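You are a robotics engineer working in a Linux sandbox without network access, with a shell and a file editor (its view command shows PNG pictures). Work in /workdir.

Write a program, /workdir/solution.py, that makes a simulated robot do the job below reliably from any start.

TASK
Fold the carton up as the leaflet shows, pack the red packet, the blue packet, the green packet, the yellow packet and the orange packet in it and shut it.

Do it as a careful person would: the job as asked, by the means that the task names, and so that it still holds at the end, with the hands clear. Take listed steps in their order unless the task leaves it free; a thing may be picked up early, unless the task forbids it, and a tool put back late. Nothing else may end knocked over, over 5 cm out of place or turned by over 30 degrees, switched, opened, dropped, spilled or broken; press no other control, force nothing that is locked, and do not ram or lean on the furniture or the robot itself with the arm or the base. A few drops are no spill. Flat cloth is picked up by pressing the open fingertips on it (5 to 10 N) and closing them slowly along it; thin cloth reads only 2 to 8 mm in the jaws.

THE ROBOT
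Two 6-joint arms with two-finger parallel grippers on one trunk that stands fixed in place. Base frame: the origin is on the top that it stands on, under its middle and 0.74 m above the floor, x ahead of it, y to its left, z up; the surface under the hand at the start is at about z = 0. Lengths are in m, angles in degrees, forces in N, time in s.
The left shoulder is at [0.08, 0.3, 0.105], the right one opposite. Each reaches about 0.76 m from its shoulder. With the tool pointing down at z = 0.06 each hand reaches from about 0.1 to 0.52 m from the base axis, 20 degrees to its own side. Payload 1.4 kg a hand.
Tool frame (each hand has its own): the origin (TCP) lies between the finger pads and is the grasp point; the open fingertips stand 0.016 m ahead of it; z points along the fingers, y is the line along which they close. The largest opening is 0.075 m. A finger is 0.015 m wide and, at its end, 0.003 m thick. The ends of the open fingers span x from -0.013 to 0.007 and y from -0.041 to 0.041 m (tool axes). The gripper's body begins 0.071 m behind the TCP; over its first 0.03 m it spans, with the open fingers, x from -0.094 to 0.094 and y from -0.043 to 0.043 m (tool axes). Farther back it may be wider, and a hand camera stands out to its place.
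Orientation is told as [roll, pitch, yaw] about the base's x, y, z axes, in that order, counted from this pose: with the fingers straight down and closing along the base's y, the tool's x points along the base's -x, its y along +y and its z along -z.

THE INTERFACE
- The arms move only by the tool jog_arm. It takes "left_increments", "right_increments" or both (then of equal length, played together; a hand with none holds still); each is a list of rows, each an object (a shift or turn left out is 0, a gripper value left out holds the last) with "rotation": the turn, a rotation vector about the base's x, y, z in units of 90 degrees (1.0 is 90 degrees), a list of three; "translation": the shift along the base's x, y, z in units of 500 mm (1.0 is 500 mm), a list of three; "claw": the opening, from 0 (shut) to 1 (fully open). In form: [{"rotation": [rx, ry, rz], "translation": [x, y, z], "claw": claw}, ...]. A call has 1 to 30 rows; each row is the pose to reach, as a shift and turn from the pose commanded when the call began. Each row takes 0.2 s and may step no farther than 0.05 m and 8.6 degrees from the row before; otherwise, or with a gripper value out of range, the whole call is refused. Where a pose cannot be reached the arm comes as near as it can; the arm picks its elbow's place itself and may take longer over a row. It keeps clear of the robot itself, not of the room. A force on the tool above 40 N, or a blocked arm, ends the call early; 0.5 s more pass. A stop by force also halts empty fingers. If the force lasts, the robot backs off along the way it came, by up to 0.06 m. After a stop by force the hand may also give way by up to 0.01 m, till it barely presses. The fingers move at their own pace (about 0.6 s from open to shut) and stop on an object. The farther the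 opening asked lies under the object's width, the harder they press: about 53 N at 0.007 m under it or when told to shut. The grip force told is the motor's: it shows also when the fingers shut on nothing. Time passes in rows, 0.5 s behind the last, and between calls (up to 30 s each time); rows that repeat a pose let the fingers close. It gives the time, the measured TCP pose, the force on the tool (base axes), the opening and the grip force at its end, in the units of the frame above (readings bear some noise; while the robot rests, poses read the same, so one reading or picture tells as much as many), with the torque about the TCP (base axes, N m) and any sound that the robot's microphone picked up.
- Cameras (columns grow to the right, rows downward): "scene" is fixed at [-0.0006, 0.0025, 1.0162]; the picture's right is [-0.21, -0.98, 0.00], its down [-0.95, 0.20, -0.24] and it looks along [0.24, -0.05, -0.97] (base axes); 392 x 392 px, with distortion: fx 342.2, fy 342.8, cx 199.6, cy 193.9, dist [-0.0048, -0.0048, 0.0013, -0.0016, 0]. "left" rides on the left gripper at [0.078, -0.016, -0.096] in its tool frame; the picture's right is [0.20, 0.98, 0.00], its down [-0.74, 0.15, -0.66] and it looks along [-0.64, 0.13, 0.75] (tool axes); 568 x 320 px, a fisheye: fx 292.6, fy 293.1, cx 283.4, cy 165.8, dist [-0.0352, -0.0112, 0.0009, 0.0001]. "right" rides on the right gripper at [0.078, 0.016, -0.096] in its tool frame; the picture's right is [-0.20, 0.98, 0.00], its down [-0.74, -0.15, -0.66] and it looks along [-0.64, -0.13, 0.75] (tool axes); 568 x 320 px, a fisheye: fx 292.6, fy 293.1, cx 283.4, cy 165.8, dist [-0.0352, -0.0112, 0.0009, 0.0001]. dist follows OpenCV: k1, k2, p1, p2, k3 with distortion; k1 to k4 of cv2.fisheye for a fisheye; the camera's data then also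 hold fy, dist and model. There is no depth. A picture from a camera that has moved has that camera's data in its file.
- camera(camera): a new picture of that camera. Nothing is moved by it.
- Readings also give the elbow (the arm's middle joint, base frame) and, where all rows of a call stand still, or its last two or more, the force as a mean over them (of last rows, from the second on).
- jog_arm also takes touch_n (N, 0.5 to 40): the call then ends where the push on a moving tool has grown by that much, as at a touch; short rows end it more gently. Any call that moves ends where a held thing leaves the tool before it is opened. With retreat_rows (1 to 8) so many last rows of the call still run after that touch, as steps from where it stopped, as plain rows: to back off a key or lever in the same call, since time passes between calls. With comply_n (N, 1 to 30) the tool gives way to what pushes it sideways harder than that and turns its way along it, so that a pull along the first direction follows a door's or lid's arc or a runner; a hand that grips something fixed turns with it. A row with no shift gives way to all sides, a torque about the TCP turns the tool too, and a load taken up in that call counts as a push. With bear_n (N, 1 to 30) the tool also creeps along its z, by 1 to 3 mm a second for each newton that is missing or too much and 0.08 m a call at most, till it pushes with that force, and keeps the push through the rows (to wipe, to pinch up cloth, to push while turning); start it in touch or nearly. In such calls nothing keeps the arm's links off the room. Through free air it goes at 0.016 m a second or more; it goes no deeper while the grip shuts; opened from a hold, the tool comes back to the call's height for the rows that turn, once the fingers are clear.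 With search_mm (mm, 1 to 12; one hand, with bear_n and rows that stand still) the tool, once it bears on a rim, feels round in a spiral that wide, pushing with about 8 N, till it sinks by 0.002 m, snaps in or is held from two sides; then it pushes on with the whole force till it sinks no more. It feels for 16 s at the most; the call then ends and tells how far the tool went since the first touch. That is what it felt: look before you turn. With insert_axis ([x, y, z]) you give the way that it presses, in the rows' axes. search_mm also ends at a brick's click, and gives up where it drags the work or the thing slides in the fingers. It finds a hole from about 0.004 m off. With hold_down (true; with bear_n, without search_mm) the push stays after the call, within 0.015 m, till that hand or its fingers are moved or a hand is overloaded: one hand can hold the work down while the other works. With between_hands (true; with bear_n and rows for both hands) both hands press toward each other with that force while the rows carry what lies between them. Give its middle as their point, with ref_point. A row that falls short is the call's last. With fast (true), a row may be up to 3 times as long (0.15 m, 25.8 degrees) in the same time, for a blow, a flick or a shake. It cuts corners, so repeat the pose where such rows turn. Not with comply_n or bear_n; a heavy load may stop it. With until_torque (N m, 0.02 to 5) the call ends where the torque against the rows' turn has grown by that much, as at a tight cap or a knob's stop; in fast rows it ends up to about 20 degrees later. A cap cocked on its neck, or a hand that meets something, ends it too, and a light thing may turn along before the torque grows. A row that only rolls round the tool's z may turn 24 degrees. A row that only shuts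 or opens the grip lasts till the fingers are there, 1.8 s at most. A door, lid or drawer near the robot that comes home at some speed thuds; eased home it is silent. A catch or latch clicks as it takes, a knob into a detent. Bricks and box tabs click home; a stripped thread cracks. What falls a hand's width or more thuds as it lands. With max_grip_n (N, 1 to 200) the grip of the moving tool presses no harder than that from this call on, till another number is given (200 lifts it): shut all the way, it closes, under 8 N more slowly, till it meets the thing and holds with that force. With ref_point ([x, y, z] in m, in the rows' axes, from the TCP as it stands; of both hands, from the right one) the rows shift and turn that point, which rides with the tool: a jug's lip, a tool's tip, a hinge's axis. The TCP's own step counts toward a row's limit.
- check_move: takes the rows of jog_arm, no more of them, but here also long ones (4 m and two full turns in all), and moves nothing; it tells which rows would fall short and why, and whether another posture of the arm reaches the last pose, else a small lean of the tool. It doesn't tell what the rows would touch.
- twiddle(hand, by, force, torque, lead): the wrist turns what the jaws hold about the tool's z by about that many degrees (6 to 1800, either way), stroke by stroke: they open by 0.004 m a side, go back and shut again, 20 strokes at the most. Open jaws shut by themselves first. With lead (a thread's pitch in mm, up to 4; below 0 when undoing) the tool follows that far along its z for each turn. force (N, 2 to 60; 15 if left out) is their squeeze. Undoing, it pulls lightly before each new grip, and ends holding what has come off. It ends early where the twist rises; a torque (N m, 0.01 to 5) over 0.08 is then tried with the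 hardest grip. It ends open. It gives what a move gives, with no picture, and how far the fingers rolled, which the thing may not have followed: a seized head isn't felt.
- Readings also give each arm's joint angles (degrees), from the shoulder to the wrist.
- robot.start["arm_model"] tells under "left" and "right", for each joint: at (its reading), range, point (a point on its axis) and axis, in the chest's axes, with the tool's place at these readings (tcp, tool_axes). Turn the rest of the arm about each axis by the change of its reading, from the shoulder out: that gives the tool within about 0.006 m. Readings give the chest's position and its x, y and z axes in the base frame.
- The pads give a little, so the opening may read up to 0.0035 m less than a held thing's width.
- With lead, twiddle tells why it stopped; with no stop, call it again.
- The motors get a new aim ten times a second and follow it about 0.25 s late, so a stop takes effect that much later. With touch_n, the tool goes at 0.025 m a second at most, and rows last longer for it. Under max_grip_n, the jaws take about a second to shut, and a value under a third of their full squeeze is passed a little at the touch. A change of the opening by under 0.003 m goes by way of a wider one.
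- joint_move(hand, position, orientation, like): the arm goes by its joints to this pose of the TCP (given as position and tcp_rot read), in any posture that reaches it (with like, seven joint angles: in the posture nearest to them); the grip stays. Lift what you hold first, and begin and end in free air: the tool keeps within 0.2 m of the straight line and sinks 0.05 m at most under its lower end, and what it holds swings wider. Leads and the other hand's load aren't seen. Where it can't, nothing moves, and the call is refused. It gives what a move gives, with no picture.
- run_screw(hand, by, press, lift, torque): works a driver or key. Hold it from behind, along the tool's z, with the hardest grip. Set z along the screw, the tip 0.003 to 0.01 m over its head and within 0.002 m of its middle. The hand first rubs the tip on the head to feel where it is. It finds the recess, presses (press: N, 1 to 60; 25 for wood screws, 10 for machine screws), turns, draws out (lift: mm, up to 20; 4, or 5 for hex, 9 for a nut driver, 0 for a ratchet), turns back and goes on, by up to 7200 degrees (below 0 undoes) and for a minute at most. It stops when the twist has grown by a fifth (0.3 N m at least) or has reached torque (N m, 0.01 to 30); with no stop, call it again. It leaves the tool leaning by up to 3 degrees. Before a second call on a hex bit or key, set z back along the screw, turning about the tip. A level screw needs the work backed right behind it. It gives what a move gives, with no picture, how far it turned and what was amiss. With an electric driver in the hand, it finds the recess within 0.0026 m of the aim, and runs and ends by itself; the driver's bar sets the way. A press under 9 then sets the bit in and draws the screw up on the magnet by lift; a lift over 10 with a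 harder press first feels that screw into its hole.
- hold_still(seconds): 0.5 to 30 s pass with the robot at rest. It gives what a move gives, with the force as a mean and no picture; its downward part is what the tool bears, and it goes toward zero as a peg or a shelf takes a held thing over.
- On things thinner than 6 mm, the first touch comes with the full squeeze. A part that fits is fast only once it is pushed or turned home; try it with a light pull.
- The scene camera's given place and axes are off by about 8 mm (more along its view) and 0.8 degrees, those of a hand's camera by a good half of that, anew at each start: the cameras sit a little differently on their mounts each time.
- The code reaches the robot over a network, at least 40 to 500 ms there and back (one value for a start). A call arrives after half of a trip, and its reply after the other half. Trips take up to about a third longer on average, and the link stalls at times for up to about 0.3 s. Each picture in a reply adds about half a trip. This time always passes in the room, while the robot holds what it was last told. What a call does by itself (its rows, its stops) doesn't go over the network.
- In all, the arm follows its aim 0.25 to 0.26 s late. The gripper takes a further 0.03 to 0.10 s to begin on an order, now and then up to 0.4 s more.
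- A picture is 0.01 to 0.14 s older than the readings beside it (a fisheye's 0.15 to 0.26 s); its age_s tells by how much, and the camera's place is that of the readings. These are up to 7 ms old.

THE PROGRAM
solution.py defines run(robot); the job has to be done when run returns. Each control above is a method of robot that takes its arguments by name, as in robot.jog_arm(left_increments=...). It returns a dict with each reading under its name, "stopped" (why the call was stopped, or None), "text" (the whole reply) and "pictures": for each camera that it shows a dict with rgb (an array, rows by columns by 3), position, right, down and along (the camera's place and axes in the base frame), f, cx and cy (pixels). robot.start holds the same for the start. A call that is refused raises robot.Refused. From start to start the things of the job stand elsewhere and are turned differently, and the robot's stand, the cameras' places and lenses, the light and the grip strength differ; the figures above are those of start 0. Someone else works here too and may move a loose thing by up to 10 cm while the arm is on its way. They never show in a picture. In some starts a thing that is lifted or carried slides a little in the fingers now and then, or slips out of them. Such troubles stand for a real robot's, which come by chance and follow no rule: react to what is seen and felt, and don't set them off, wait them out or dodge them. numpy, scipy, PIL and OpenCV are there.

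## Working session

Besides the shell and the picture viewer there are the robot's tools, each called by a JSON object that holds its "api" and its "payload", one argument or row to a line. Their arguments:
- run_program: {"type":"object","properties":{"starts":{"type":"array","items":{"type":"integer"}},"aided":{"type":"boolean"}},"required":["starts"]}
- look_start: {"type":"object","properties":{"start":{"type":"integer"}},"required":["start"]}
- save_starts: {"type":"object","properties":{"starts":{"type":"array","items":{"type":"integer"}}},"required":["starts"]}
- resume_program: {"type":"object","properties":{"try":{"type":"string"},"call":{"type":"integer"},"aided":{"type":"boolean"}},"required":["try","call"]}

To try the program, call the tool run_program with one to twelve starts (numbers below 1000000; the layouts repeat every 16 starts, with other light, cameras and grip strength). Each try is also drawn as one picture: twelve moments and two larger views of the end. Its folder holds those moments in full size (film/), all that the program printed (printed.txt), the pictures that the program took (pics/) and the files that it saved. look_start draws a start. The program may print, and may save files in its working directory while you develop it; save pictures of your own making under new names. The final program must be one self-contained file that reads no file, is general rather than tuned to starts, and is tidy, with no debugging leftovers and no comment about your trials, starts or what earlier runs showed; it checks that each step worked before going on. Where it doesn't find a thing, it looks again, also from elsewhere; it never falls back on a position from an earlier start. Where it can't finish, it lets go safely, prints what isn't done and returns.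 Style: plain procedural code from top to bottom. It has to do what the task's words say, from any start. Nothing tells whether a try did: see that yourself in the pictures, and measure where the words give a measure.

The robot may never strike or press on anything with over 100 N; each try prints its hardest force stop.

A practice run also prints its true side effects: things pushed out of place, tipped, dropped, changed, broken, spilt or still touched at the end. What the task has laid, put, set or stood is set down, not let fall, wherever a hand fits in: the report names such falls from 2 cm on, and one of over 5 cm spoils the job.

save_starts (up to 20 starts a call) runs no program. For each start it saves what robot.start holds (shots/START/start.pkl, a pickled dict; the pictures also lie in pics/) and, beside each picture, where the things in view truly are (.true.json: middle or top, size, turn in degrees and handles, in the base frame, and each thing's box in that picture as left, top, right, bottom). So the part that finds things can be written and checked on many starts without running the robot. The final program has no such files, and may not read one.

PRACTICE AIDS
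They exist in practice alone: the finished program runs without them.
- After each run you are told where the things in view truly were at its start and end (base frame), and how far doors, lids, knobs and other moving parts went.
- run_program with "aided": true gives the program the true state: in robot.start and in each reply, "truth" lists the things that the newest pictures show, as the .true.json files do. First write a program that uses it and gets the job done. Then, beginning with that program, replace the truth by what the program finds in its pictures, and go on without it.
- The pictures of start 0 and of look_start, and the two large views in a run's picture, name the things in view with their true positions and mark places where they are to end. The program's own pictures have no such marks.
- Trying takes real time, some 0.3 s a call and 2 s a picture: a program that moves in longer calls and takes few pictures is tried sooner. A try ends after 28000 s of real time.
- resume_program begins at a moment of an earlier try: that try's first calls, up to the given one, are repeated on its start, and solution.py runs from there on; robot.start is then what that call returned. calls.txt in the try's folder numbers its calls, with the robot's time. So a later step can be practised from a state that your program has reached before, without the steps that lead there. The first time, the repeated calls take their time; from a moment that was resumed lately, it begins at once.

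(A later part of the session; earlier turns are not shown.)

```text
truly, parts that move: carton right lid wing turns from 90 (shut) to 0 (open) degrees: 0 at the start, 0 to 155.8 on the way, 91.8 at the end; carton right back ear turns from 90 (shut) to 0 (open) degrees: 0 at the start, -40.8 to 152.8 on the way, 89.6 at the end; carton left lid wing turns from 90 (shut) to 0 (open) degrees: 0 at the start, 0 to 157.9 on the way, 93.7 at the end; carton right side turns from 90 (shut) to 0 (open) degrees: 0 at the start, 0 to 149.8 on the way, 89.7 at the end; carton left back ear turns from 90 (shut) to 0 (open) degrees: 0 at the start, -36.5 to 152.7 on the way, 89.5 at the end; carton left side turns from 90 (shut) to 0 (open) degrees: 0 at the start, 0 to 148.8 on the way, 90.2 at the end; carton left front ear turns from 90 (shut) to 0 (open) degrees: -0 at the start, -36.5 to 152.4 on the way, 89.6 at the end; carton back wall turns from 90 (shut) to 0 (open) degrees: -0 at the start, -1 to 90.6 on the way, 87.4 at the end
packing the green packet: it is not under the fingers
The carton is folded, packed and shut.

start 211: the program ran to its end; ended at 382 s after 137 calls; force stops 0; side effects: none; picture: runs/073_start211/film.png
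truly, at the start (base frame, m): carton middle [0.185, 0.024, 0.002], turned -78.0 degrees; red packet middle [0.404, 0.298, 0.019], turned -106.0 degrees; carton inside top [0.186, 0.024, 0.003], turned -78.0 degrees; blue packet middle [0.368, 0.371, 0.018], turned -106.0 degrees; green packet middle [0.298, 0.329, 0.019], turned -106.0 degrees; yellow packet middle [0.288, -0.279, 0.018], turned -33.0 degrees; orange packet middle [0.277, -0.368, 0.018], turned -33.0 degrees; left order board middle [0.36, 0.342, 0.005], turned 164.0 degrees; right order board middle [0.282, -0.324, 0.005], turned -123.0 degrees; carton left lid wing middle [0.334, 0.167, 0.002], turned to 0.0 degrees (shut 90.0, open 0.0); carton left back ear middle [0.247, 0.159, 0.002], turned to 0.0 degrees (shut 90.0, open 0.0); carton lid flap middle [0.432, 0.076, 0.002], turned to 0.0 degrees (shut 90.0, open 0.0); carton lid middle [0.354, 0.06, 0.002], turned to -0.0 degrees (shut 90.0, open 0.0); carton right back ear middle [0.296, -0.074, 0.002], turned to 0.0 degrees (shut 90.0, open 0.0); carton right lid wing middle [0.379, -0.046, 0.002], turned to 0.0 degrees (shut 90.0, open 0.0); carton right side middle [0.209, -0.093, 0.002], turned to 0.0 degrees (shut 90.0, open 0.0)
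truly, at the end (base frame, m): carton middle [0.176, 0.012, 0.002], turned -86.0 degrees; red packet middle [0.404, 0.298, 0.019], turned -106.0 degrees; carton inside top [0.178, 0.012, 0.003], turned -86.0 degrees; blue packet middle [0.368, 0.371, 0.018], turned -106.0 degrees; green packet middle [0.298, 0.329, 0.019], turned -106.0 degrees; yellow packet middle [0.288, -0.279, 0.018], turned -33.0 degrees; orange packet middle [0.277, -0.368, 0.018], turned -33.0 degrees; right order board middle [0.282, -0.324, 0.005], turned -123.0 degrees; left order board middle [0.36, 0.342, 0.005], turned 164.0 degrees; carton left back ear middle [0.257, 0.127, 0.02], turned to 0.1 degrees (shut 90.0, open 0.0); carton left side middle [0.168, 0.121, 0.02], turned to 55.7 degrees (shut 90.0, open 0.0); carton left lid wing middle [0.344, 0.132, 0.002], turned to 0.1 degrees (shut 90.0, open 0.0); carton right back ear middle [0.272, -0.101, 0.002], turned to 0.3 degrees (shut 90.0, open 0.0); carton right side middle [0.184, -0.107, 0.002], turned to 0.2 degrees (shut 90.0, open 0.0); carton right lid wing middle [0.359, -0.085, 0.002], turned to 0.2 degrees (shut 90.0, open 0.0); carton right front ear middle [0.092, -0.113, 0.002], turned to 0.1 degrees (shut 90.0, open 0.0)
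truly, parts that move: carton left lid wing turns from 90 (shut) to 0 (open) degrees: 0 at the start, 0 to 0.1 on the way, 0.1 at the end; carton left back ear turns from 90 (shut) to 0 (open) degrees: 0 at the start, 0 to 0.1 on the way, 0.1 at the end; carton lid flap turns from 90 (shut) to 0 (open) degrees: 0 at the start, 0 to 0 on the way, 0 at the end; carton lid turns from 90 (shut) to 0 (open) degrees: -0 at the start, -0 to -0 on the way, -0 at the end; carton right back ear turns from 90 (shut) to 0 (open) degrees: 0 at the start, 0 to 0.3 on the way, 0.3 at the end; carton right lid wing turns from 90 (shut) to 0 (open) degrees: 0 at the start, 0 to 0.2 on the way, 0.2 at the end; carton right side turns from 90 (shut) to 0 (open) degrees: 0 at the start, 0 to 0.2 on the way, 0.2 at the end; carton left side turns from 90 (shut) to 0 (open) degrees: 0 at the start, 0 to 96.6 on the way, 55.7 at the end
raising the left side wall: the finger stuck under the wall
raising the left side wall: the finger stuck under the wall
Stopped: raising the left side wall did not work. Not done: raising the left side wall, raising the right side wall, folding the ears, locking the front wall, folding the back wall, the wings and the flap, packing the red packet, packing the blue packet, packing the green packet, packing the yellow packet, packing the orange packet, shutting the lid

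start 213: the program ran to its end; ended at 937 s after 391 calls; force stops 0; side effects: none; picture: runs/073_start213/film.png
truly, at the start (base frame, m): carton middle [0.155, -0.106, 0.002], turned -102.0 degrees; red packet middle [0.398, 0.291, 0.019], turned -25.0 degrees; carton inside top [0.157, -0.106, 0.003], turned -102.0 degrees; blue packet middle [0.321, 0.266, 0.018], turned -25.0 degrees; green packet middle [0.352, 0.191, 0.019], turned -25.0 degrees; yellow packet middle [0.243, -0.435, 0.018], turned 124.0 degrees; orange packet middle [0.287, -0.357, 0.018], turned 124.0 degrees; left order board middle [0.348, 0.254, 0.005], turned -115.0 degrees; carton right lid wing middle [0.305, -0.248, 0.002], turned to 0.0 degrees (shut 90.0, open 0.0); carton lid flap middle [0.403, -0.158, 0.002], turned to 0.0 degrees (shut 90.0, open 0.0); carton lid middle [0.325, -0.141, 0.002], turned to -0.0 degrees (shut 90.0, open 0.0); right order board middle [0.265, -0.396, 0.005], turned 34.0 degrees; carton right back ear middle [0.218, -0.241, 0.002], turned to 0.0 degrees (shut 90.0, open 0.0); carton back wall middle [0.243, -0.124, 0.002], turned to -0.0 degrees (shut 90.0, open 0.0); carton left lid wing middle [0.35, -0.036, 0.002], turned to 0.0 degrees (shut 90.0, open 0.0); orange t-shirt middle [0.411, 0.579, 0.035], its own corners (two of the hem, then the upper outer ends) [[0.383, 0.545, 0.006], [0.394, 0.603, 0.005], [0.379, 0.665, 0.005], [0.448, 0.531, 0.005]], the middle of its top edge [0.427, 0.635, 0.026], 20% lying open
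truly, at the end (base frame, m): left order board middle [0.348, 0.254, 0.005], turned -115.0 degrees; right order board middle [0.265, -0.396, 0.005], turned 34.0 degrees; carton wall top middle [0.258, 0.079, 0.047], turned to 80.9 degrees (shut 90.0, open 0.0); carton front wall middle [0.258, 0.082, 0.024], turned to 89.4 degrees (shut 90.0, open 0.0); carton inner wall middle [0.258, 0.075, 0.026], turned to 98.1 degrees (shut 90.0, open 0.0); carton back wall middle [0.274, -0.051, 0.024], turned to 87.4 degrees (shut 90.0, open 0.0); carton lid middle [0.266, 0.009, 0.043], turned to 95.6 degrees (shut 90.0, open 0.0); carton left side middle [0.361, 0.028, 0.024], turned to 90.2 degrees (shut 90.0, open 0.0); carton right side middle [0.17, 0.004, 0.024], turned to 89.7 degrees (shut 90.0, open 0.0); carton right lid wing middle [0.176, 0.0, 0.026], turned to 93.3 degrees (shut 90.0, open 0.0); orange t-shirt middle [0.411, 0.579, 0.035], its own corners (two of the hem, then the upper outer ends) [[0.383, 0.545, 0.006], [0.394, 0.603, 0.005], [0.379, 0.665, 0.005], [0.448, 0.531, 0.005]], the middle of its top edge [0.427, 0.635, 0.026], 20% lying open; blue washing tub middle [0.4, 0.58, 0.035], turned -90.0 degrees; dish cloth middle [0.116, 0.594, 0.0], its own corners [[-0.011, 0.724, 0.001], [-0.016, 0.475, 0.001], [0.237, 0.468, 0.001], [0.241, 0.717, 0.001]], 100% lying open; carton leaflet middle [0.622, 0.081, 0.133], turned -87.0 degrees
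truly, parts that move: carton right lid wing turns from 90 (shut) to 0 (open) degrees: 0 at the start, 0 to 158.1 on the way, 93.3 at the end; carton lid flap turns from 90 (shut) to 0 (open) degrees: 0 at the start, -19.7 to 115.6 on the way, 84 at the end; carton lid turns from 90 (shut) to 0 (open) degrees: -0 at the start, -0.8 to 95.6 on the way, 95.6 at the end; carton right back ear turns from 90 (shut) to 0 (open) degrees: 0 at the start, -39.7 to 151.4 on the way, 89.6 at the end; carton back wall turns from 90 (shut) to 0 (open) degrees: -0 at the start, -0.8 to 90.6 on the way, 87.4 at the end; carton left lid wing turns from 90 (shut) to 0 (open) degrees: 0 at the start, 0 to 157.7 on the way, 93.3 at the end; carton left side turns from 90 (shut) to 0 (open) degrees: 0 at the start, 0 to 147.8 on the way, 90.2 at the end; carton left back ear turns from 90 (shut) to 0 (open) degrees: 0 at the start, -32.5 to 153 on the way, 89.5 at the end
The carton is folded, packed and shut.

start 215: the program ran to its end; ended at 1026 s after 354 calls; force stops 0; side effects: none; picture: runs/073_start215/film.png
truly, at the start (base frame, m): carton middle [0.213, -0.088, 0.002], turned -56.0 degrees; red packet middle [0.311, 0.195, 0.019], turned -168.0 degrees; blue packet middle [0.358, 0.261, 0.018], turned -168.0 degrees; green packet middle [0.288, 0.303, 0.019], turned -168.0 degrees; yellow packet middle [0.37, -0.449, 0.018], turned -115.0 degrees; orange packet middle [0.281, -0.452, 0.018], turned -115.0 degrees; left order board middle [0.329, 0.255, 0.005], turned 102.0 degrees; right order board middle [0.326, -0.451, 0.005], turned 155.0 degrees; carton left lid wing middle [0.299, 0.1, 0.002], turned to 0.0 degrees (shut 90.0,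 open 0.0); carton lid flap middle [0.423, 0.053, 0.002], turned to 0.0 degrees (shut 90.0, open 0.0); carton right front ear middle [0.203, -0.238, 0.002], turned to -0.0 degrees (shut 90.0, open 0.0); orange t-shirt middle [0.411, 0.579, 0.035], its own corners (two of the hem, then the upper outer ends) [[0.383, 0.545, 0.006], [0.394, 0.603, 0.005], [0.379, 0.665, 0.005], [0.448, 0.531, 0.005]], the middle of its top edge [0.427, 0.635, 0.026], 20% lying open; blue washing tub middle [0.4, 0.58, 0.035], turned -90.0 degrees; carton lid middle [0.357, 0.008, 0.002], turned to -0.0 degrees (shut 90.0, open 0.0); carton left back ear middle [0.22, 0.06, 0.002], turned to 0.0 degrees (shut 90.0, open 0.0); carton right side middle [0.279, -0.187, 0.002], turned to 0.0 degrees (shut 90.0, open 0.0)
truly, at the end (base frame, m): left order board middle [0.329, 0.255, 0.005], turned 102.0 degrees; right order board middle [0.326, -0.451, 0.005], turned 155.0 degrees; carton wall top middle [0.263, 0.081, 0.047], turned to 81.0 degrees (shut 90.0, open 0.0); carton front wall middle [0.262, 0.084, 0.024], turned to 89.4 degrees (shut 90.0, open 0.0); carton inner wall middle [0.263, 0.077, 0.026], turned to 98.0 degrees (shut 90.0, open 0.0); carton back wall middle [0.279, -0.049, 0.024], turned to 87.4 degrees (shut 90.0, open 0.0); carton lid middle [0.271, 0.011, 0.043], turned to 95.7 degrees (shut 90.0, open 0.0); carton left side middle [0.366, 0.03, 0.024], turned to 89.9 degrees (shut 90.0, open 0.0); carton right side middle [0.175, 0.006, 0.024], turned to 89.7 degrees (shut 90.0, open 0.0); carton right lid wing middle [0.181, 0.002, 0.026], turned to 91.9 degrees (shut 90.0, open 0.0); orange t-shirt middle [0.411, 0.579, 0.035], its own corners (two of the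 hem, then the upper outer ends) [[0.383, 0.545, 0.006], [0.394, 0.603, 0.005], [0.379, 0.665, 0.005], [0.448, 0.531, 0.005]], the middle of its top edge [0.427, 0.635, 0.026], 20% lying open; blue washing tub middle [0.4, 0.58, 0.035], turned -90.0 degrees; dish cloth middle [0.116, 0.594, 0.0], its own corners [[-0.011, 0.724, 0.001], [-0.016, 0.475, 0.001], [0.237, 0.468, 0.001], [0.241, 0.717, 0.001]], 100% lying open; white basket divider middle [0.337, 0.47, -0.181], turned -90.0 degrees; carton leaflet middle [0.63, -0.1, 0.133], turned -94.0 degrees
truly, parts that move: carton left lid wing turns from 90 (shut) to 0 (open) degrees: 0 at the start, 0 to 157 on the way, 93.2 at the end; carton lid flap turns from 90 (shut) to 0 (open) degrees: 0 at the start, -16.4 to 110.9 on the way, 83.9 at the end; carton right front ear turns from 90 (shut) to 0 (open) degrees: -0 at the start, -30.1 to 153.2 on the way, 89.6 at the end; carton lid turns from 90 (shut) to 0 (open) degrees: -0 at the start, -0.9 to 95.7 on the way, 95.7 at the end; carton left back ear turns from 90 (shut) to 0 (open) degrees: 0 at the start, -30 to 152.4 on the way, 90.1 at the end; carton right side turns from 90 (shut) to 0 (open) degrees: 0 at the start, 0 to 147.2 on the way, 89.7 at the end; carton left side turns from 90 (shut) to 0 (open) degrees: 0 at the start, 0 to 147.2 on the way, 89.9 at the end; carton back wall turns from 90 (shut) to 0 (open) degrees: -0 at the start, -1 to 90.6 on the way, 87.4 at the end
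The carton is folded, packed and shut.

start 216: the program ran to its end; ended at 852 s after 363 calls; force stops 0; side effects: none; picture: runs/073_start216/film.png
truly, at the start (base frame, m): carton middle [0.154, 0.001, 0.002], turned -99.0 degrees; red packet middle [0.332, 0.318, 0.019], turned -132.0 degrees; carton inside top [0.156, 0.001, 0.003], turned -99.0 degrees; blue packet middle [0.332, 0.399, 0.018], turned -132.0 degrees; green packet middle [0.251, 0.392, 0.019], turned -132.0 degrees; yellow packet middle [0.356, -0.241, 0.018], turned -30.0 degrees; orange packet middle [0.35, -0.33, 0.018], turned -30.0 degrees; right order board middle [0.353, -0.285, 0.005], turned -120.0 degrees; left order board middle [0.312, 0.377, 0.005], turned 138.0 degrees; carton right lid wing middle [0.31, -0.135, 0.002], turned to 0.0 degrees (shut 90.0, open 0.0); carton left lid wing middle [0.346, 0.08, 0.002], turned to 0.0 degrees (shut 90.0, open 0.0); carton left back ear middle [0.261, 0.104, 0.002], turned to 0.0 degrees (shut 90.0, open 0.0); carton right back ear middle [0.222, -0.131, 0.002], turned to 0.0 degrees (shut 90.0, open 0.0); carton leaflet middle [0.61, 0.114, 0.133], turned -101.0 degrees; carton lid flap middle [0.404, -0.04, 0.002], turned to 0.0 degrees (shut 90.0, open 0.0); carton lid middle [0.325, -0.027, 0.002], turned to -0.0 degrees (shut 90.0, open 0.0)
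truly, at the end (base frame, m): right order board middle [0.353, -0.285, 0.005], turned -120.0 degrees; left order board middle [0.312, 0.377, 0.005], turned 138.0 degrees; carton wall top middle [0.261, 0.088, 0.047], turned to 84.2 degrees (shut 90.0, open 0.0); carton front wall middle [0.26, 0.091, 0.024], turned to 89.4 degrees (shut 90.0, open 0.0); carton inner wall middle [0.261, 0.084, 0.025], turned to 94.9 degrees (shut 90.0, open 0.0); carton back wall middle [0.279, -0.042, 0.024], turned to 87.4 degrees (shut 90.0, open 0.0); carton lid middle [0.27, 0.018, 0.044], turned to 95.3 degrees (shut 90.0, open 0.0); carton left side middle [0.365, 0.038, 0.024], turned to 90.4 degrees (shut 90.0, open 0.0); carton right side middle [0.174, 0.012, 0.024], turned to 89.7 degrees (shut 90.0, open 0.0); carton right lid wing middle [0.179, 0.008, 0.027], turned to 91.9 degrees (shut 90.0, open 0.0); carton leaflet middle [0.61, 0.114, 0.133], turned -101.0 degrees; orange t-shirt middle [0.411, 0.679, 0.035], its own corners (two of the hem, then the upper outer ends) [[0.383, 0.645, 0.006], [0.394, 0.703, 0.005], [0.379, 0.765, 0.005], [0.448, 0.631, 0.005]], the middle of its top edge [0.427, 0.735, 0.026], 20% lying open; blue washing tub middle [0.4, 0.68, 0.035], turned -90.0 degrees
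truly, parts that move: carton right lid wing turns from 90 (shut) to 0 (open) degrees: 0 at the start, 0 to 155.8 on the way, 91.9 at the end; carton left lid wing turns from 90 (shut) to 0 (open) degrees: 0 at the start, 0 to 158.3 on the way, 93.6 at the end; carton left back ear turns from 90 (shut) to 0 (open) degrees: 0 at the start, -29.3 to 153.7 on the way, 89.5 at the end; carton right back ear turns from 90 (shut) to 0 (open) degrees: 0 at the start, -29.3 to 152.2 on the way, 89.6 at the end; carton lid flap turns from 90 (shut) to 0 (open) degrees: 0 at the start, -19.6 to 117.3 on the way, 84.3 at the end; carton lid turns from 90 (shut) to 0 (open) degrees: -0 at the start, -0.7 to 95.3 on the way, 95.3 at the end; carton left side turns from 90 (shut) to 0 (open) degrees: 0 at the start, 0 to 147.1 on the way, 90.4 at the end; carton left front ear turns from 90 (shut) to 0 (open) degrees: -0 at the start, -29.4 to 154.1 on the way, 89.6 at the end
The carton is folded, packed and shut.

start 217: the program ran to its end; ended at 918 s after 378 calls; force stops 0; side effects: none; picture: runs/073_start217/film.png
truly, at the start (base frame, m): carton middle [0.186, 0.096, 0.002], turned -120.0 degrees; red packet middle [0.124, 0.522, 0.019], turned 98.0 degrees; blue packet middle [0.187, 0.471, 0.018], turned 98.0 degrees; green packet middle [0.232, 0.538, 0.019], turned 98.0 degrees; yellow packet middle [0.326, -0.287, 0.018], turned 130.0 degrees; orange packet middle [0.361, -0.204, 0.018], turned 130.0 degrees; right order board middle [0.344, -0.246, 0.005], turned 40.0 degrees; carton left back ear middle [0.322, 0.156, 0.002], turned to 0.0 degrees (shut 90.0, open 0.0); carton leaflet middle [0.616, 0.262, 0.133], turned -82.0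 degrees; carton left side middle [0.245, 0.2, 0.002], turned to 0.0 degrees (shut 90.0, open 0.0); carton left lid wing middle [0.393, 0.104, 0.002], turned to 0.0 degrees (shut 90.0, open 0.0); carton left front ear middle [0.165, 0.245, 0.002], turned to -0.0 degrees (shut 90.0, open 0.0); carton right lid wing middle [0.286, -0.085, 0.002], turned to 0.0 degrees (shut 90.0, open 0.0); carton lid flap middle [0.406, -0.028, 0.002], turned to 0.0 degrees (shut 90.0, open 0.0); carton back wall middle [0.264, 0.052, 0.002], turned to -0.0 degrees (shut 90.0, open 0.0); carton lid middle [0.337, 0.011, 0.002], turned to -0.0 degrees (shut 90.0, open 0.0)
truly, at the end (base frame, m): right order board middle [0.347, -0.252, 0.005], turned 39.0 degrees; carton wall top middle [0.268, 0.087, 0.047], turned to 81.6 degrees (shut 90.0, open 0.0); carton front wall middle [0.268, 0.09, 0.024], turned to 89.4 degrees (shut 90.0, open 0.0); carton inner wall middle [0.268, 0.083, 0.025], turned to 97.4 degrees (shut 90.0, open 0.0); left order board middle [0.182, 0.501, 0.005], turned 8.0 degrees; carton back wall middle [0.28, -0.044, 0.024], turned to 87.4 degrees (shut 90.0, open 0.0); carton lid middle [0.274, 0.016, 0.043], turned to 95.6 degrees (shut 90.0, open 0.0); carton left side middle [0.37, 0.032, 0.024], turned to 90.5 degrees (shut 90.0, open 0.0); carton right side middle [0.178, 0.014, 0.024], turned to 89.8 degrees (shut 90.0, open 0.0); carton right lid wing middle [0.183, 0.01, 0.026], turned to 92.6 degrees (shut 90.0, open 0.0); carton leaflet middle [0.616, 0.262, 0.133], turned -82.0 degrees
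truly, parts that move: carton left back ear turns from 90 (shut) to 0 (open) degrees: 0 at the start, -27.9 to 152.3 on the way, 89.4 at the end; carton left side turns from 90 (shut) to 0 (open) degrees: 0 at the start, 0 to 146.7 on the way, 90.5 at the end; carton left lid wing turns from 90 (shut) to 0 (open) degrees: 0 at the start, 0 to 158.7 on the way, 94 at the end; carton left front ear turns from 90 (shut) to 0 (open) degrees: -0 at the start, -27.9 to 153.5 on the way, 89.6 at the end; carton right lid wing turns from 90 (shut) to 0 (open) degrees: 0 at the start, 0 to 157.7 on the way, 92.6 at the end; carton lid flap turns from 90 (shut) to 0 (open) degrees: 0 at the start, -18.8 to 112 on the way, 83.9 at the end; carton back wall turns from 90 (shut) to 0 (open) degrees: -0 at the start, -1 to 90.6 on the way, 87.4 at the end; carton lid turns from 90 (shut) to 0 (open) degrees: -0 at the start, -0.9 to 95.6 on the way, 95.6 at the end
The carton is folded, packed and shut.

start 220: the program ran to its end; ended at 880 s after 358 calls; force stops 0; side effects: none; picture: runs/073_start220/film.png
truly, at the start (base frame, m): carton middle [0.163, 0.011, 0.002], turned -101.0 degrees; red packet middle [0.307, 0.41, 0.019], turned -23.0 degrees; carton inside top [0.165, 0.01, 0.003], turned -101.0 degrees; blue packet middle [0.231, 0.383, 0.018], turned -23.0 degrees; green packet middle [0.264, 0.309, 0.019], turned -23.0 degrees; yellow packet middle [0.248, -0.343, 0.018], turned 118.0 degrees; orange packet middle [0.299, -0.27, 0.018], turned 118.0 degrees; right order board middle [0.273, -0.306, 0.005], turned 28.0 degrees; left order board middle [0.258, 0.371, 0.005], turned -113.0 degrees; carton right lid wing middle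 [0.317, -0.128, 0.002], turned to 0.0 degrees (shut 90.0, open 0.0); carton left lid wing middle [0.356, 0.085, 0.002], turned to 0.0 degrees (shut 90.0, open 0.0); carton left back ear middle [0.272, 0.111, 0.002], turned to 0.0 degrees (shut 90.0, open 0.0); carton right back ear middle [0.229, -0.122, 0.002], turned to 0.0 degrees (shut 90.0, open 0.0); carton lid flap middle [0.412, -0.035, 0.002], turned to 0.0 degrees (shut 90.0, open 0.0); carton left side middle [0.185, 0.128, 0.002], turned to 0.0 degrees (shut 90.0, open 0.0); carton leaflet middle [0.562, -0.045, 0.133], turned -100.0 degrees
truly, at the end (base frame, m): right order board middle [0.273, -0.306, 0.005], turned 28.0 degrees; left order board middle [0.258, 0.372, 0.005], turned -113.0 degrees; carton wall top middle [0.269, 0.085, 0.047], turned to 82.2 degrees (shut 90.0, open 0.0); carton front wall middle [0.268, 0.088, 0.024], turned to 89.4 degrees (shut 90.0, open 0.0); carton inner wall middle [0.269, 0.081, 0.025], turned to 96.8 degrees (shut 90.0, open 0.0); carton back wall middle [0.28, -0.046, 0.024], turned to 87.4 degrees (shut 90.0, open 0.0); carton lid middle [0.275, 0.014, 0.043], turned to 95.6 degrees (shut 90.0, open 0.0); carton left side middle [0.37, 0.03, 0.024], turned to 90.4 degrees (shut 90.0, open 0.0); carton right side middle [0.178, 0.013, 0.024], turned to 89.8 degrees (shut 90.0, open 0.0); carton right lid wing middle [0.184, 0.008, 0.026], turned to 92.6 degrees (shut 90.0, open 0.0); carton leaflet middle [0.563, -0.045, 0.133], turned -100.0 degrees; orange t-shirt middle [0.411, 0.679, 0.035], its own corners (two of the hem, then the upper outer ends) [[0.383, 0.645, 0.006], [0.394, 0.703, 0.005], [0.379, 0.765, 0.005], [0.448, 0.631, 0.005]], the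 middle of its top edge [0.427, 0.735, 0.026], 20% lying open; blue washing tub middle [0.4, 0.68, 0.035], turned -90.0 degrees
truly, parts that move: carton right lid wing turns from 90 (shut) to 0 (open) degrees: 0 at the start, 0 to 157.4 on the way, 92.6 at the end; carton left lid wing turns from 90 (shut) to 0 (open) degrees: 0 at the start, 0 to 157.8 on the way, 93.5 at the end; carton left back ear turns from 90 (shut) to 0 (open) degrees: 0 at the start, -28.2 to 151.7 on the way, 89.4 at the end; carton right back ear turns from 90 (shut) to 0 (open) degrees: 0 at the start, -27.9 to 153.2 on the way, 89.6 at the end; carton lid flap turns from 90 (shut) to 0 (open) degrees: 0 at the start, -19.2 to 114.5 on the way, 83.9 at the end; carton left side turns from 90 (shut) to 0 (open) degrees: 0 at the start, 0 to 146.8 on the way, 90.4 at the end; carton back wall turns from 90 (shut) to 0 (open) degrees: -0 at the start, -1 to 90.6 on the way, 87.4 at the end; carton front wall turns from 90 (shut) to 0 (open) degrees: -0 at the start, -0 to 90.7 on the way, 89.4 at the end
The carton is folded, packed and shut.

start 221: the program ran to its end; ended at 925 s after 367 calls; force stops 0; side effects: none; picture: runs/073_start221/film.png
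truly, at the start (base frame, m): carton middle [0.177, -0.131, 0.002], turned -98.0 degrees; red packet middle [0.413, 0.19, 0.019], turned -113.0 degrees; blue packet middle [0.386, 0.267, 0.018], turned -113.0 degrees; green packet middle [0.312, 0.233, 0.019], turned -113.0 degrees; yellow packet middle [0.203, -0.433, 0.018], turned 74.0 degrees; orange packet middle [0.291, -0.418, 0.018], turned 74.0 degrees; left order board middle [0.374, 0.239, 0.005], turned 157.0 degrees; right order board middle [0.247, -0.425, 0.005], turned -16.0 degrees; carton right back ear middle [0.25, -0.26, 0.002], turned to 0.0 degrees (shut 90.0, open 0.0); carton right side middle [0.162, -0.249, 0.002], turned to 0.0 degrees (shut 90.0, open 0.0); orange t-shirt middle [0.411, 0.579, 0.035], its own corners (two of the hem, then the upper outer ends) [[0.383, 0.545, 0.006], [0.394, 0.603, 0.005], [0.379, 0.665, 0.005], [0.448, 0.531, 0.005]], the middle of its top edge [0.427, 0.635, 0.026], 20% lying open; blue washing tub middle [0.4, 0.58, 0.035], turned -90.0 degrees; carton right lid wing middle [0.338, -0.261, 0.002], turned to 0.0 degrees (shut 90.0, open 0.0); carton right front ear middle [0.071, -0.237, 0.002], turned to -0.0 degrees (shut 90.0, open 0.0); carton left back ear middle [0.281, -0.024, 0.002], turned to 0.0 degrees (shut 90.0, open 0.0); carton left lid wing middle [0.366, -0.046, 0.002], turned to 0.0 degrees (shut 90.0, open 0.0)
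truly, at the end (base frame, m): left order board middle [0.375, 0.244, 0.005], turned 158.0 degrees; right order board middle [0.247, -0.425, 0.005], turned -16.0 degrees; carton wall top middle [0.259, 0.089, 0.047], turned to 81.2 degrees (shut 90.0, open 0.0); carton front wall middle [0.259, 0.093, 0.024], turned to 89.4 degrees (shut 90.0, open 0.0); carton inner wall middle [0.26, 0.086, 0.025], turned to 97.8 degrees (shut 90.0, open 0.0); carton back wall middle [0.275, -0.041, 0.024], turned to 87.4 degrees (shut 90.0, open 0.0); carton lid middle [0.268, 0.019, 0.043], turned to 95.6 degrees (shut 90.0, open 0.0); carton left side middle [0.363, 0.038, 0.024], turned to 90.7 degrees (shut 90.0, open 0.0); carton right side middle [0.171, 0.015, 0.024], turned to 89.7 degrees (shut 90.0, open 0.0); carton right lid wing middle [0.177, 0.01, 0.026], turned to 92.7 degrees (shut 90.0, open 0.0); orange t-shirt middle [0.411, 0.579, 0.035], its own corners (two of the hem, then the upper outer ends) [[0.383, 0.545, 0.006], [0.394, 0.603, 0.005], [0.379, 0.665, 0.005], [0.448, 0.531, 0.005]], the middle of its top edge [0.427, 0.635, 0.026], 20% lying open; blue washing tub middle [0.4, 0.58, 0.035], turned -90.0 degrees; dish cloth middle [0.116, 0.594, 0.0], its own corners [[-0.011, 0.724, 0.001], [-0.016, 0.475, 0.001], [0.237, 0.468, 0.001], [0.241, 0.717, 0.001]], 100% lying open
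truly, parts that move: carton right back ear turns from 90 (shut) to 0 (open) degrees: 0 at the start, -27.8 to 151.5 on the way, 89.7 at the end; carton right side turns from 90 (shut) to 0 (open) degrees: 0 at the start, 0 to 146.1 on the way, 89.7 at the end; carton right lid wing turns from 90 (shut) to 0 (open) degrees: 0 at the start, 0 to 157.5 on the way, 92.7 at the end; carton right front ear turns from 90 (shut) to 0 (open) degrees: -0 at the start, -27.8 to 153.1 on the way, 89.6 at the end; carton left back ear turns from 90 (shut) to 0 (open) degrees: 0 at the start, -29.4 to 153.4 on the way, 89.5 at the end; carton left lid wing turns from 90 (shut) to 0 (open) degrees: 0 at the start, 0 to 158.8 on the way, 94.1 at the end; carton left side turns from 90 (shut) to 0 (open) degrees: 0 at the start, 0 to 147.1 on the way, 90.7 at the end; carton left front ear turns from 90 (shut) to 0 (open) degrees: -0 at the start, -29.4 to 152.4 on the way, 89.6 at the end
The carton is folded, packed and shut.

start 222: the program ran to its end; ended at 913 s after 383 calls; force stops 0; side effects: none; picture: runs/073_start222/film.png
truly, at the start (base frame, m): carton middle [0.174, 0.03, 0.002], turned -79.0 degrees; red packet middle [0.285, 0.284, 0.019], turned -143.0 degrees; carton inside top [0.175, 0.031, 0.003], turned -79.0 degrees; blue packet middle [0.299, 0.364, 0.018], turned -143.0 degrees; green packet middle [0.218, 0.371, 0.019], turned -143.0 degrees; yellow packet middle [0.359, -0.34, 0.018], turned 177.0 degrees; orange packet middle [0.323, -0.258, 0.018], turned 177.0 degrees; right order board middle [0.341, -0.299, 0.005], turned 87.0 degrees; left order board middle [0.276, 0.346, 0.005], turned 127.0 degrees; carton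 left lid wing middle [0.325, 0.172, 0.002], turned to 0.0 degrees (shut 90.0, open 0.0); carton left back ear middle [0.237, 0.165, 0.002], turned to 0.0 degrees (shut 90.0, open 0.0); carton lid flap middle [0.421, 0.081, 0.002], turned to 0.0 degrees (shut 90.0, open 0.0); carton leaflet middle [0.6, 0.142, 0.133], turned -80.0 degrees; carton lid middle [0.343, 0.065, 0.002], turned to -0.0 degrees (shut 90.0, open 0.0); carton right back ear middle [0.284, -0.069, 0.002], turned to 0.0 degrees (shut 90.0, open 0.0); carton right lid wing middle [0.368, -0.041, 0.002], turned to 0.0 degrees (shut 90.0, open 0.0)
truly, at the end (base frame, m): carton middle [0.257, 0.016, 0.002], turned -173.0 degrees; carton inside top [0.257, 0.014, 0.003], turned -173.0 degrees; left order board middle [0.275, 0.346, 0.005], turned 127.0 degrees; right order board middle [0.341, -0.299, 0.005], turned 87.0 degrees; carton wall top middle [0.25, 0.079, 0.047], turned to 79.2 degrees (shut 90.0, open 0.0); carton front wall middle [0.249, 0.083, 0.024], turned to 89.5 degrees (shut 90.0, open 0.0); carton inner wall middle [0.25, 0.075, 0.026], turned to 99.7 degrees (shut 90.0, open 0.0); carton back wall middle [0.265, -0.051, 0.024], turned to 87.4 degrees (shut 90.0, open 0.0); carton lid middle [0.258, 0.009, 0.043], turned to 95.6 degrees (shut 90.0, open 0.0); carton left side middle [0.353, 0.027, 0.024], turned to 90.2 degrees (shut 90.0, open 0.0); carton right side middle [0.161, 0.005, 0.024], turned to 89.7 degrees (shut 90.0, open 0.0); carton right lid wing middle [0.167, 0.001, 0.026], turned to 92.8 degrees (shut 90.0, open 0.0); carton leaflet middle [0.6, 0.142, 0.133], turned -80.0 degrees; orange t-shirt middle [0.411, 0.679, 0.035], its own corners (two of the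 hem, then the upper outer ends) [[0.383, 0.645, 0.006], [0.394, 0.703, 0.005], [0.379, 0.765, 0.005], [0.448, 0.631, 0.005]], the middle of its top edge [0.427, 0.735, 0.026], 20% lying open
truly, parts that move: carton left lid wing turns from 90 (shut) to 0 (open) degrees: 0 at the start, 0 to 158.9 on the way, 94 at the end; carton left back ear turns from 90 (shut) to 0 (open) degrees: 0 at the start, -27.9 to 153.2 on the way, 89.5 at the end; carton lid flap turns from 90 (shut) to 0 (open) degrees: 0 at the start, -20.3 to 113.9 on the way, 84 at the end; carton lid turns from 90 (shut) to 0 (open) degrees: -0 at the start, -1.1 to 95.6 on the way, 95.6 at the end; carton right back ear turns from 90 (shut) to 0 (open) degrees: 0 at the start, -29 to 154.9 on the way, 89.7 at the end; carton right lid wing turns from 90 (shut) to 0 (open) degrees: 0 at the start, 0 to 157.5 on the way, 92.8 at the end; carton back wall turns from 90 (shut) to 0 (open) degrees: -0 at the start, -0.9 to 90.6 on the way, 87.4 at the end; carton left side turns from 90 (shut) to 0 (open) degrees: 0 at the start, 0 to 146.7 on the way, 90.2 at the end
raising the left side wall: the finger slid off the edge
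raising the left side wall: the finger slid off the edge
raising the left side wall: the finger slid off the edge
The carton is folded, packed and shut.

start 223: the program ran to its end; ended at 997 s after 374 calls; force stops 1, the hardest at 40 N; side effects: none; picture: runs/073_start223/film.png
truly, at the start (base frame, m): carton middle [0.167, -0.096, 0.002], turned -101.0 degrees; red packet middle [0.362, 0.296, 0.019], turned -27.0 degrees; carton inside top [0.169, -0.096, 0.003], turned -101.0 degrees; blue packet middle [0.284, 0.275, 0.018], turned -27.0 degrees; green packet middle [0.313, 0.198, 0.019], turned -27.0 degrees; yellow packet middle [0.337, -0.433, 0.018], turned -109.0 degrees; orange packet middle [0.248, -0.446, 0.018], turned -109.0 degrees; left order board middle [0.311, 0.261, 0.005], turned -117.0 degrees; right order board middle [0.293, -0.44, 0.005], turned 161.0 degrees; carton right back ear middle [0.231, -0.23, 0.002], turned to 0.0 degrees (shut 90.0, open 0.0); orange t-shirt middle [0.411, 0.579, 0.035], its own corners (two of the hem, then the upper outer ends) [[0.383, 0.545, 0.006], [0.394, 0.603, 0.005], [0.379, 0.665, 0.005], [0.448, 0.531, 0.005]], the middle of its top edge [0.427, 0.635, 0.026], 20% lying open; carton right lid wing middle [0.319, -0.237, 0.002], turned to 0.0 degrees (shut 90.0, open 0.0); blue washing tub middle [0.4, 0.58, 0.035], turned -90.0 degrees; carton right side middle [0.144, -0.213, 0.002], turned to 0.0 degrees (shut 90.0, open 0.0); carton left back ear middle [0.278, 0.003, 0.002], turned to 0.0 degrees (shut 90.0, open 0.0); carton left lid wing middle [0.361, -0.024, 0.002], turned to 0.0 degrees (shut 90.0, open 0.0)
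truly, at the end (base frame, m): left order board middle [0.311, 0.261, 0.005], turned -117.0 degrees; right order board middle [0.293, -0.44, 0.005], turned 161.0 degrees; carton wall top middle [0.261, 0.081, 0.047], turned to 83.2 degrees (shut 90.0, open 0.0); carton front wall middle [0.26, 0.084, 0.024], turned to 89.4 degrees (shut 90.0, open 0.0); carton inner wall middle [0.262, 0.077, 0.025], turned to 95.9 degrees (shut 90.0, open 0.0); carton back wall middle [0.281, -0.049, 0.024], turned to 87.4 degrees (shut 90.0, open 0.0); carton lid middle [0.272, 0.011, 0.043], turned to 95.6 degrees (shut 90.0, open 0.0); carton left side middle [0.366, 0.033, 0.024], turned to 90.3 degrees (shut 90.0, open 0.0); carton right lid wing middle [0.181, -0.001, 0.026], turned to 92.5 degrees (shut 90.0, open 0.0); carton right side middle [0.175, 0.003, 0.024], turned to 89.7 degrees (shut 90.0, open 0.0); orange t-shirt middle [0.411, 0.579, 0.035], its own corners (two of the hem, then the upper outer ends) [[0.383, 0.545, 0.006], [0.394, 0.603, 0.005], [0.379, 0.665, 0.005], [0.448, 0.531, 0.005]], the middle of its top edge [0.427, 0.635, 0.026], 20% lying open; blue washing tub middle [0.4, 0.58, 0.035], turned -90.0 degrees; dish cloth middle [0.116, 0.594, 0.0], its own corners [[-0.011, 0.724, 0.001], [-0.016, 0.475, 0.001], [0.237, 0.468, 0.001], [0.241, 0.717, 0.001]], 100% lying open; carton leaflet middle [0.61, -0.082, 0.133], turned -82.0 degrees
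truly, parts that move: carton right back ear turns from 90 (shut) to 0 (open) degrees: 0 at the start, -30 to 151 on the way, 89.6 at the end; carton right lid wing turns from 90 (shut) to 0 (open) degrees: 0 at the start, 0 to 157.1 on the way, 92.5 at the end; carton right side turns from 90 (shut) to 0 (open) degrees: 0 at the start, 0 to 147.2 on the way, 89.7 at the end; carton left back ear turns from 90 (shut) to 0 (open) degrees: 0 at the start, -37.2 to 152.5 on the way, 89.4 at the end; carton left lid wing turns from 90 (shut) to 0 (open) degrees: 0 at the start, 0 to 158.4 on the way, 93.9 at the end; carton left side turns from 90 (shut) to 0 (open) degrees: 0 at the start, 0 to 148.9 on the way, 90.3 at the end; carton left front ear turns from 90 (shut) to 0 (open) degrees: -0 at the start, -37.2 to 152.3 on the way, 89.6 at the end; carton front wall turns from 90 (shut) to 0 (open) degrees: -0 at the start, -0 to 90.6 on the way, 89.4 at the end
folding the left back ear: stopped in row 9 (right hand): the force on the tool passed its limit at 40 N (the readings are from after the stop); the commanded pose is now the measured one
The carton is folded, packed and shut.
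```

```bash
cd /workdir && ls && ls src && wc -l src/*.py solution.py && cat mk.sh final.sh && ls runs | tail -30
```

```text
__pycache__
br.sh
br2.sh
cnt.sh
d.sh
dev.py
ed.py
env.sh
final.sh
kin0.py
last.sh
local.py
mk.sh
mont.py
notes.txt
old
pics
runs
shots
sim.py
solution.py
src
start0
t.py
t1.py
t10.py
t11.py
t12.py
t13.py
t14.py
t15.py
t16.py
t2.py
t20.py
t21.py
t22.py
t23.py
t24.py
t25.py
t26.py
t27.py
t28.py
t3.py
t30.py
t31.py
t32.py
t4.py
t40.py
t41.py
t42.py
t43.py
t44.py
t45.py
t46.py
t47.py
t5.py
t50.py
t51.py
t52.py
t53.py
t54.py
t55.py
t6.py
t7.py
t8.py
t9.py
tr.py
tr2.py
v
cam.py
dev0.py
dev1.py
e0.py
e1.py
e10.py
e11.py
e12.py
e13.py
e14.py
e15.py
e16.py
e17.py
e18.py
e2.py
e20.py
e21.py
e22.py
e23.py
e24.py
e25.py
e26.py
e27.py
e28.py
e29.py
e3.py
e30.py
e31.py
e4.py
e5.py
e6.py
e7.py
e8.py
e9.py
find.py
fold.py
front.py
head.py
kin.py
lid.py
look.py
main.py
mot.py
off0.py
pack.py
see.py
shut.py
    27 src/cam.py
    46 src/dev0.py
    74 src/dev1.py
     0 src/e0.py
    22 src/e1.py
     7 src/e10.py
     9 src/e11.py
     5 src/e12.py
     8 src/e13.py
    11 src/e14.py
     8 src/e15.py
     6 src/e16.py
     7 src/e17.py
     3 src/e18.py
    19 src/e2.py
    14 src/e20.py
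     2 src/e21.py
    19 src/e22.py
    20 src/e23.py
     2 src/e24.py
     2 src/e25.py
     8 src/e26.py
     2 src/e27.py
     3 src/e28.py
     6 src/e29.py
    21 src/e3.py
     5 src/e30.py
     3 src/e31.py
    26 src/e4.py
    22 src/e5.py
    32 src/e6.py
    26 src/e7.py
    22 src/e8.py
    15 src/e9.py
    50 src/find.py
   144 src/fold.py
   149 src/front.py
     5 src/head.py
    98 src/kin.py
   106 src/lid.py
   142 src/look.py
    32 src/main.py
   261 src/mot.py
     1 src/off0.py
   164 src/pack.py
   316 src/see.py
    84 src/shut.py
  1578 solution.py
  3632 total
cd /workdir; cat src/kin.py src/cam.py src/see.py src/mot.py src/look.py src/fold.py src/front.py src/lid.py src/find.py src/pack.py src/shut.py src/main.py src/dev1.py src/$1.py > solution.py
[ -n "$2" ] && python3 -c "
import pickle,base64;S=pickle.load(open('runs/$2/states.pkl','rb'));print('RESUME=',($3,base64.b64encode(S[min($3,max(S))])))" >> solution.py
true
cd /workdir; cat src/head.py src/kin.py src/cam.py src/see.py src/mot.py src/look.py src/fold.py src/front.py src/lid.py src/find.py src/pack.py src/shut.py src/main.py > solution.py
066_start34
067_start34
068_start34
069_start34
070_start34
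071_start34
072_start100
072_start101
072_start102
072_start103
072_start104
072_start105
072_start106
072_start107
072_start108
072_start109
072_start110
072_start114
073_start208
073_start209
073_start210
073_start211
073_start213
073_start215
073_start216
073_start217
073_start220
073_start221
073_start222
073_start223
```

```bash
cd /workdir && cat src/fold.py
```

```text
# ---------------------------------------------------------------- the side walls and the ears
def between(A, B, share):
    R = turn(share * turn_vector(B[:3, :3] @ A[:3, :3].T)) @ A[:3, :3]
    return frame(R, A[:3, 3] * (1 - share) + B[:3, 3] * share)


def lies_at(goal, far, turned):
    return all(np.less(apart(carton(), goal), (far, turned)))


def slide_blank(goal):
    """Slide the blank by its flat lid, under a fingertip of each hand."""
    box, ways = carton(), {}
    for hand in HANDS:
        at = lambda site, z: spot(site, hand, 138, 76, z, 27, -5)
        way = apply(at(goal, 3), TIP) - apply(at(box, 3), TIP)
        force = 4.5 * way / (np.linalg.norm(way) + 0.004) + (0, 0, -5)
        ways[hand] = [pose(at(box, 75), 0, pace=0.04), pose(at(box, 16)), pose(at(box, 4), force=(0, 0, -5), rows=4),
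                      pose(force=force),
                      *(pose(at(between(box, goal, k), 4), force=force, pace=0.01) for k in (0.35, 0.7, 1.08)),
                      pose(rows=2), pose(at(goal, 8), rows=2), pose(at(goal, 70))]
    move(**ways)
    expect_at(goal, 14)


def place_blank(far=0.025, aside=0.027):
    """Bring the blank square between the arms, on the side of the table where its lid had room."""
    side = world.setdefault('free side', apply(carton(), (0.12, 0, 0))[1])
    goal = placed(0.178, np.clip(side, -aside, aside), 0)
    lies_well = lambda: lies_at(goal, far, 6) and abs(carton()[1, 3]) < aside + 0.014

    def check():
        inspect('left')
        return lies_well()

    if not lies_well():
        attempt('placing the blank', lambda: slide_blank(goal), check, 6)


def hold_down(site, hand, x=0, y=36, lean=32, press=16):
    at = lambda z: spot(site, hand, x, y, z, lean)
    return [pose(at(70), 0, pace=0.04), pose(at(16)), pose(at(5), rows=4), pose(force=(0, 0, -press), rows=3, lead=0)]


def lift_side(hand, goal, press, lift, height):
    """Press a finger square against the side wall's edge and carry it up, so that it stays a little open."""
    box, start = carton(), bend(hand + ' side')

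    def arc(angle, press, lift=0, out=0, rows=3):
        c, s = cos_sin(angle)
        T = spot(box, hand, 0, 96.5 + (45 + out) * c, 0.5 + (45 + out) * s, 5 - 0.3 * angle, 0, finger=37.5)
        return pose(T, 1, toward(box, hand, 0, -press * c, lift - 0.7 * press * s), rows=rows)

    def backing(press):
        return pose(force=toward(box, hand, 0, 0.4 * press, -20))

    beside = arc(0, 0, out=8)['aim']
    holder = backing(0) if arms[other(hand)]['force'].any() else hold_down(box, other(hand), 0, 42, 38, 20)
    move(**{other(hand): holder, hand: [above(beside, 0.06, 1), above(beside, 0.014), arc(0, 0, -6, 6, 4), pose()]})
    rise = [arc(angle, press, min(lift, angle / 5)) for angle in range(0, goal, 4)]
    move(**{other(hand): backing(press), hand: [arc(0, press, -6, rows=5), pose(), *rise]})
    for angle in range(goal, goal + 20, 3):
        if astray(hand) > 0.045:
            raise Trouble('the finger slid off the edge')
        if tip(hand)[2] < height:
            move(**{hand: arc(angle, press, lift, rows=2)})
    rest(2)
    expect(hand + ' side', max(start, 0.8 * (goal - 17)))
    move(**{other(hand): backing(0),
            hand: [arc(0.8 * goal, press / 2), arc(0.6 * goal, 0), arc(0.6 * goal, 0, out=14)]})


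def fold_side(hand, goal=148):
    """Get under the lifted side wall and push it well past upright, since it springs back."""
    box, start = carton(), bend(hand + ' side')
    at = lambda y, z: spot(box, hand, 0, y, z, 38, -6, finger=37.5)

    def place(angle, off=1.5):
        c, s = cos_sin(angle)
        y, z = (96.5 + 45 * c + off * s, 1.5 + 45 * s - off * c) - 8 * np.array(cos_sin(max(angle, 52)))
        return y, max(z, 5.5)

    def arc(angle):
        c, s = cos_sin(angle)
        push = np.interp(angle - start, (0, 15, 70), (1, 3.5, 5.5)) + np.interp(angle, (goal - 20, goal), (0, 5))
        force = toward(box, hand, 0, -push * s, push * min(c, 0.6))
        return pose(at(*place(angle)), force=force, finger=37.5 * SIDE[hand], rows=2)

    y, z = place(start, 6)
    if not arms[other(hand)]['force'].any():
        move(**{other(hand): hold_down(box, other(hand)), hand: pose(at(y + 20, 70), 1, pace=0.04)})
    move(**{hand: [pose(at(y + 18, z + 10), 1, rows=3), pose(at(y + 14, z), rows=3), pose(at(y, z), rows=3)]})
    move(**{hand: [arc(angle) for angle in np.arange(start + 4, 100, 10)]})
    expect(hand + ' side', max(start, 45), 15)
    if astray(hand) > 0.02:
        raise Trouble('the finger stuck under the wall')
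    move(**{hand: [arc(angle) for angle in np.linspace(106, goal, 5)]})
    rest(4)
    move(**{hand: [pose(at(69, 32), rows=3), pose(at(88, 65), rows=3)],
            other(hand): [pose(), pose(), *raised(other(hand))]})
    for name, angle in (('side', 85), ('front ear', -12), ('back ear', -12)):
        expect(f'{hand} {name}', angle, 8)


def raise_side(hand):
    name = hand + ' side'

    def step():
        place_blank()
        if bend(name) < 4:
            lift_side(hand, 24, 19, 2.5, 0.0155)
        if bend(name) < 13:
            lift_side(hand, 42, 12, 3, 0.027)
        fold_side(hand)

    attempt(f'raising the {name} wall', step, lambda: bent(hand, 80, name, hand + ' front ear', hand + ' back ear'), 8)


def fold_ear(hand, name):
    """Take an ear loosely between the fingers and twist it round its corner while the other hand holds the base."""
    place_blank(aside=0.015 if name == 'right front ear' else 0.027)
    box, s, end, start = carton(), SIDE[hand], 1 if 'back' in name else -1, max(bend(name), 0.6 * bend(name))

    def at(angle, z=24, askew=0):
        site = box @ hinged((end * 63.2, s * 99, 24), (0, s * 0.05, 1), -end * s * angle)
        return spot(site, hand, end * 100, 99, z, 0, -20, 180 * (end < 0) - end * askew)

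    askew = max(0, 20 - start)
    move(**{other(hand): hold_down(box, other(hand), 0, 42, 30, 14),
            hand: [pose(at(start, 70, askew), 0.6, pace=0.04), pose(), pose(), pose(at(start, askew=askew))]})
    twist = [pose(at(angle)) for angle in np.linspace(start + askew, 155, 10)[1:]]
    move(**{hand: [pose(at(start + askew), 0.06, rows=4), *twist]})
    rest(3)
    move(**{hand: [pose(at(angle)) for angle in (135, 115, 95)] + [pose(claw=0.25, rows=2), pose(at(95, 70))],
            other(hand): [pose()] * 3 + raised(other(hand))})
    expect(name, 88)


def fold_ears():
    for hand in HANDS:
        for name in (hand + ' back ear', hand + ' front ear'):
            attempt('folding the ' + name, lambda: fold_ear(hand, name), lambda: bent(hand, 78, name))
```

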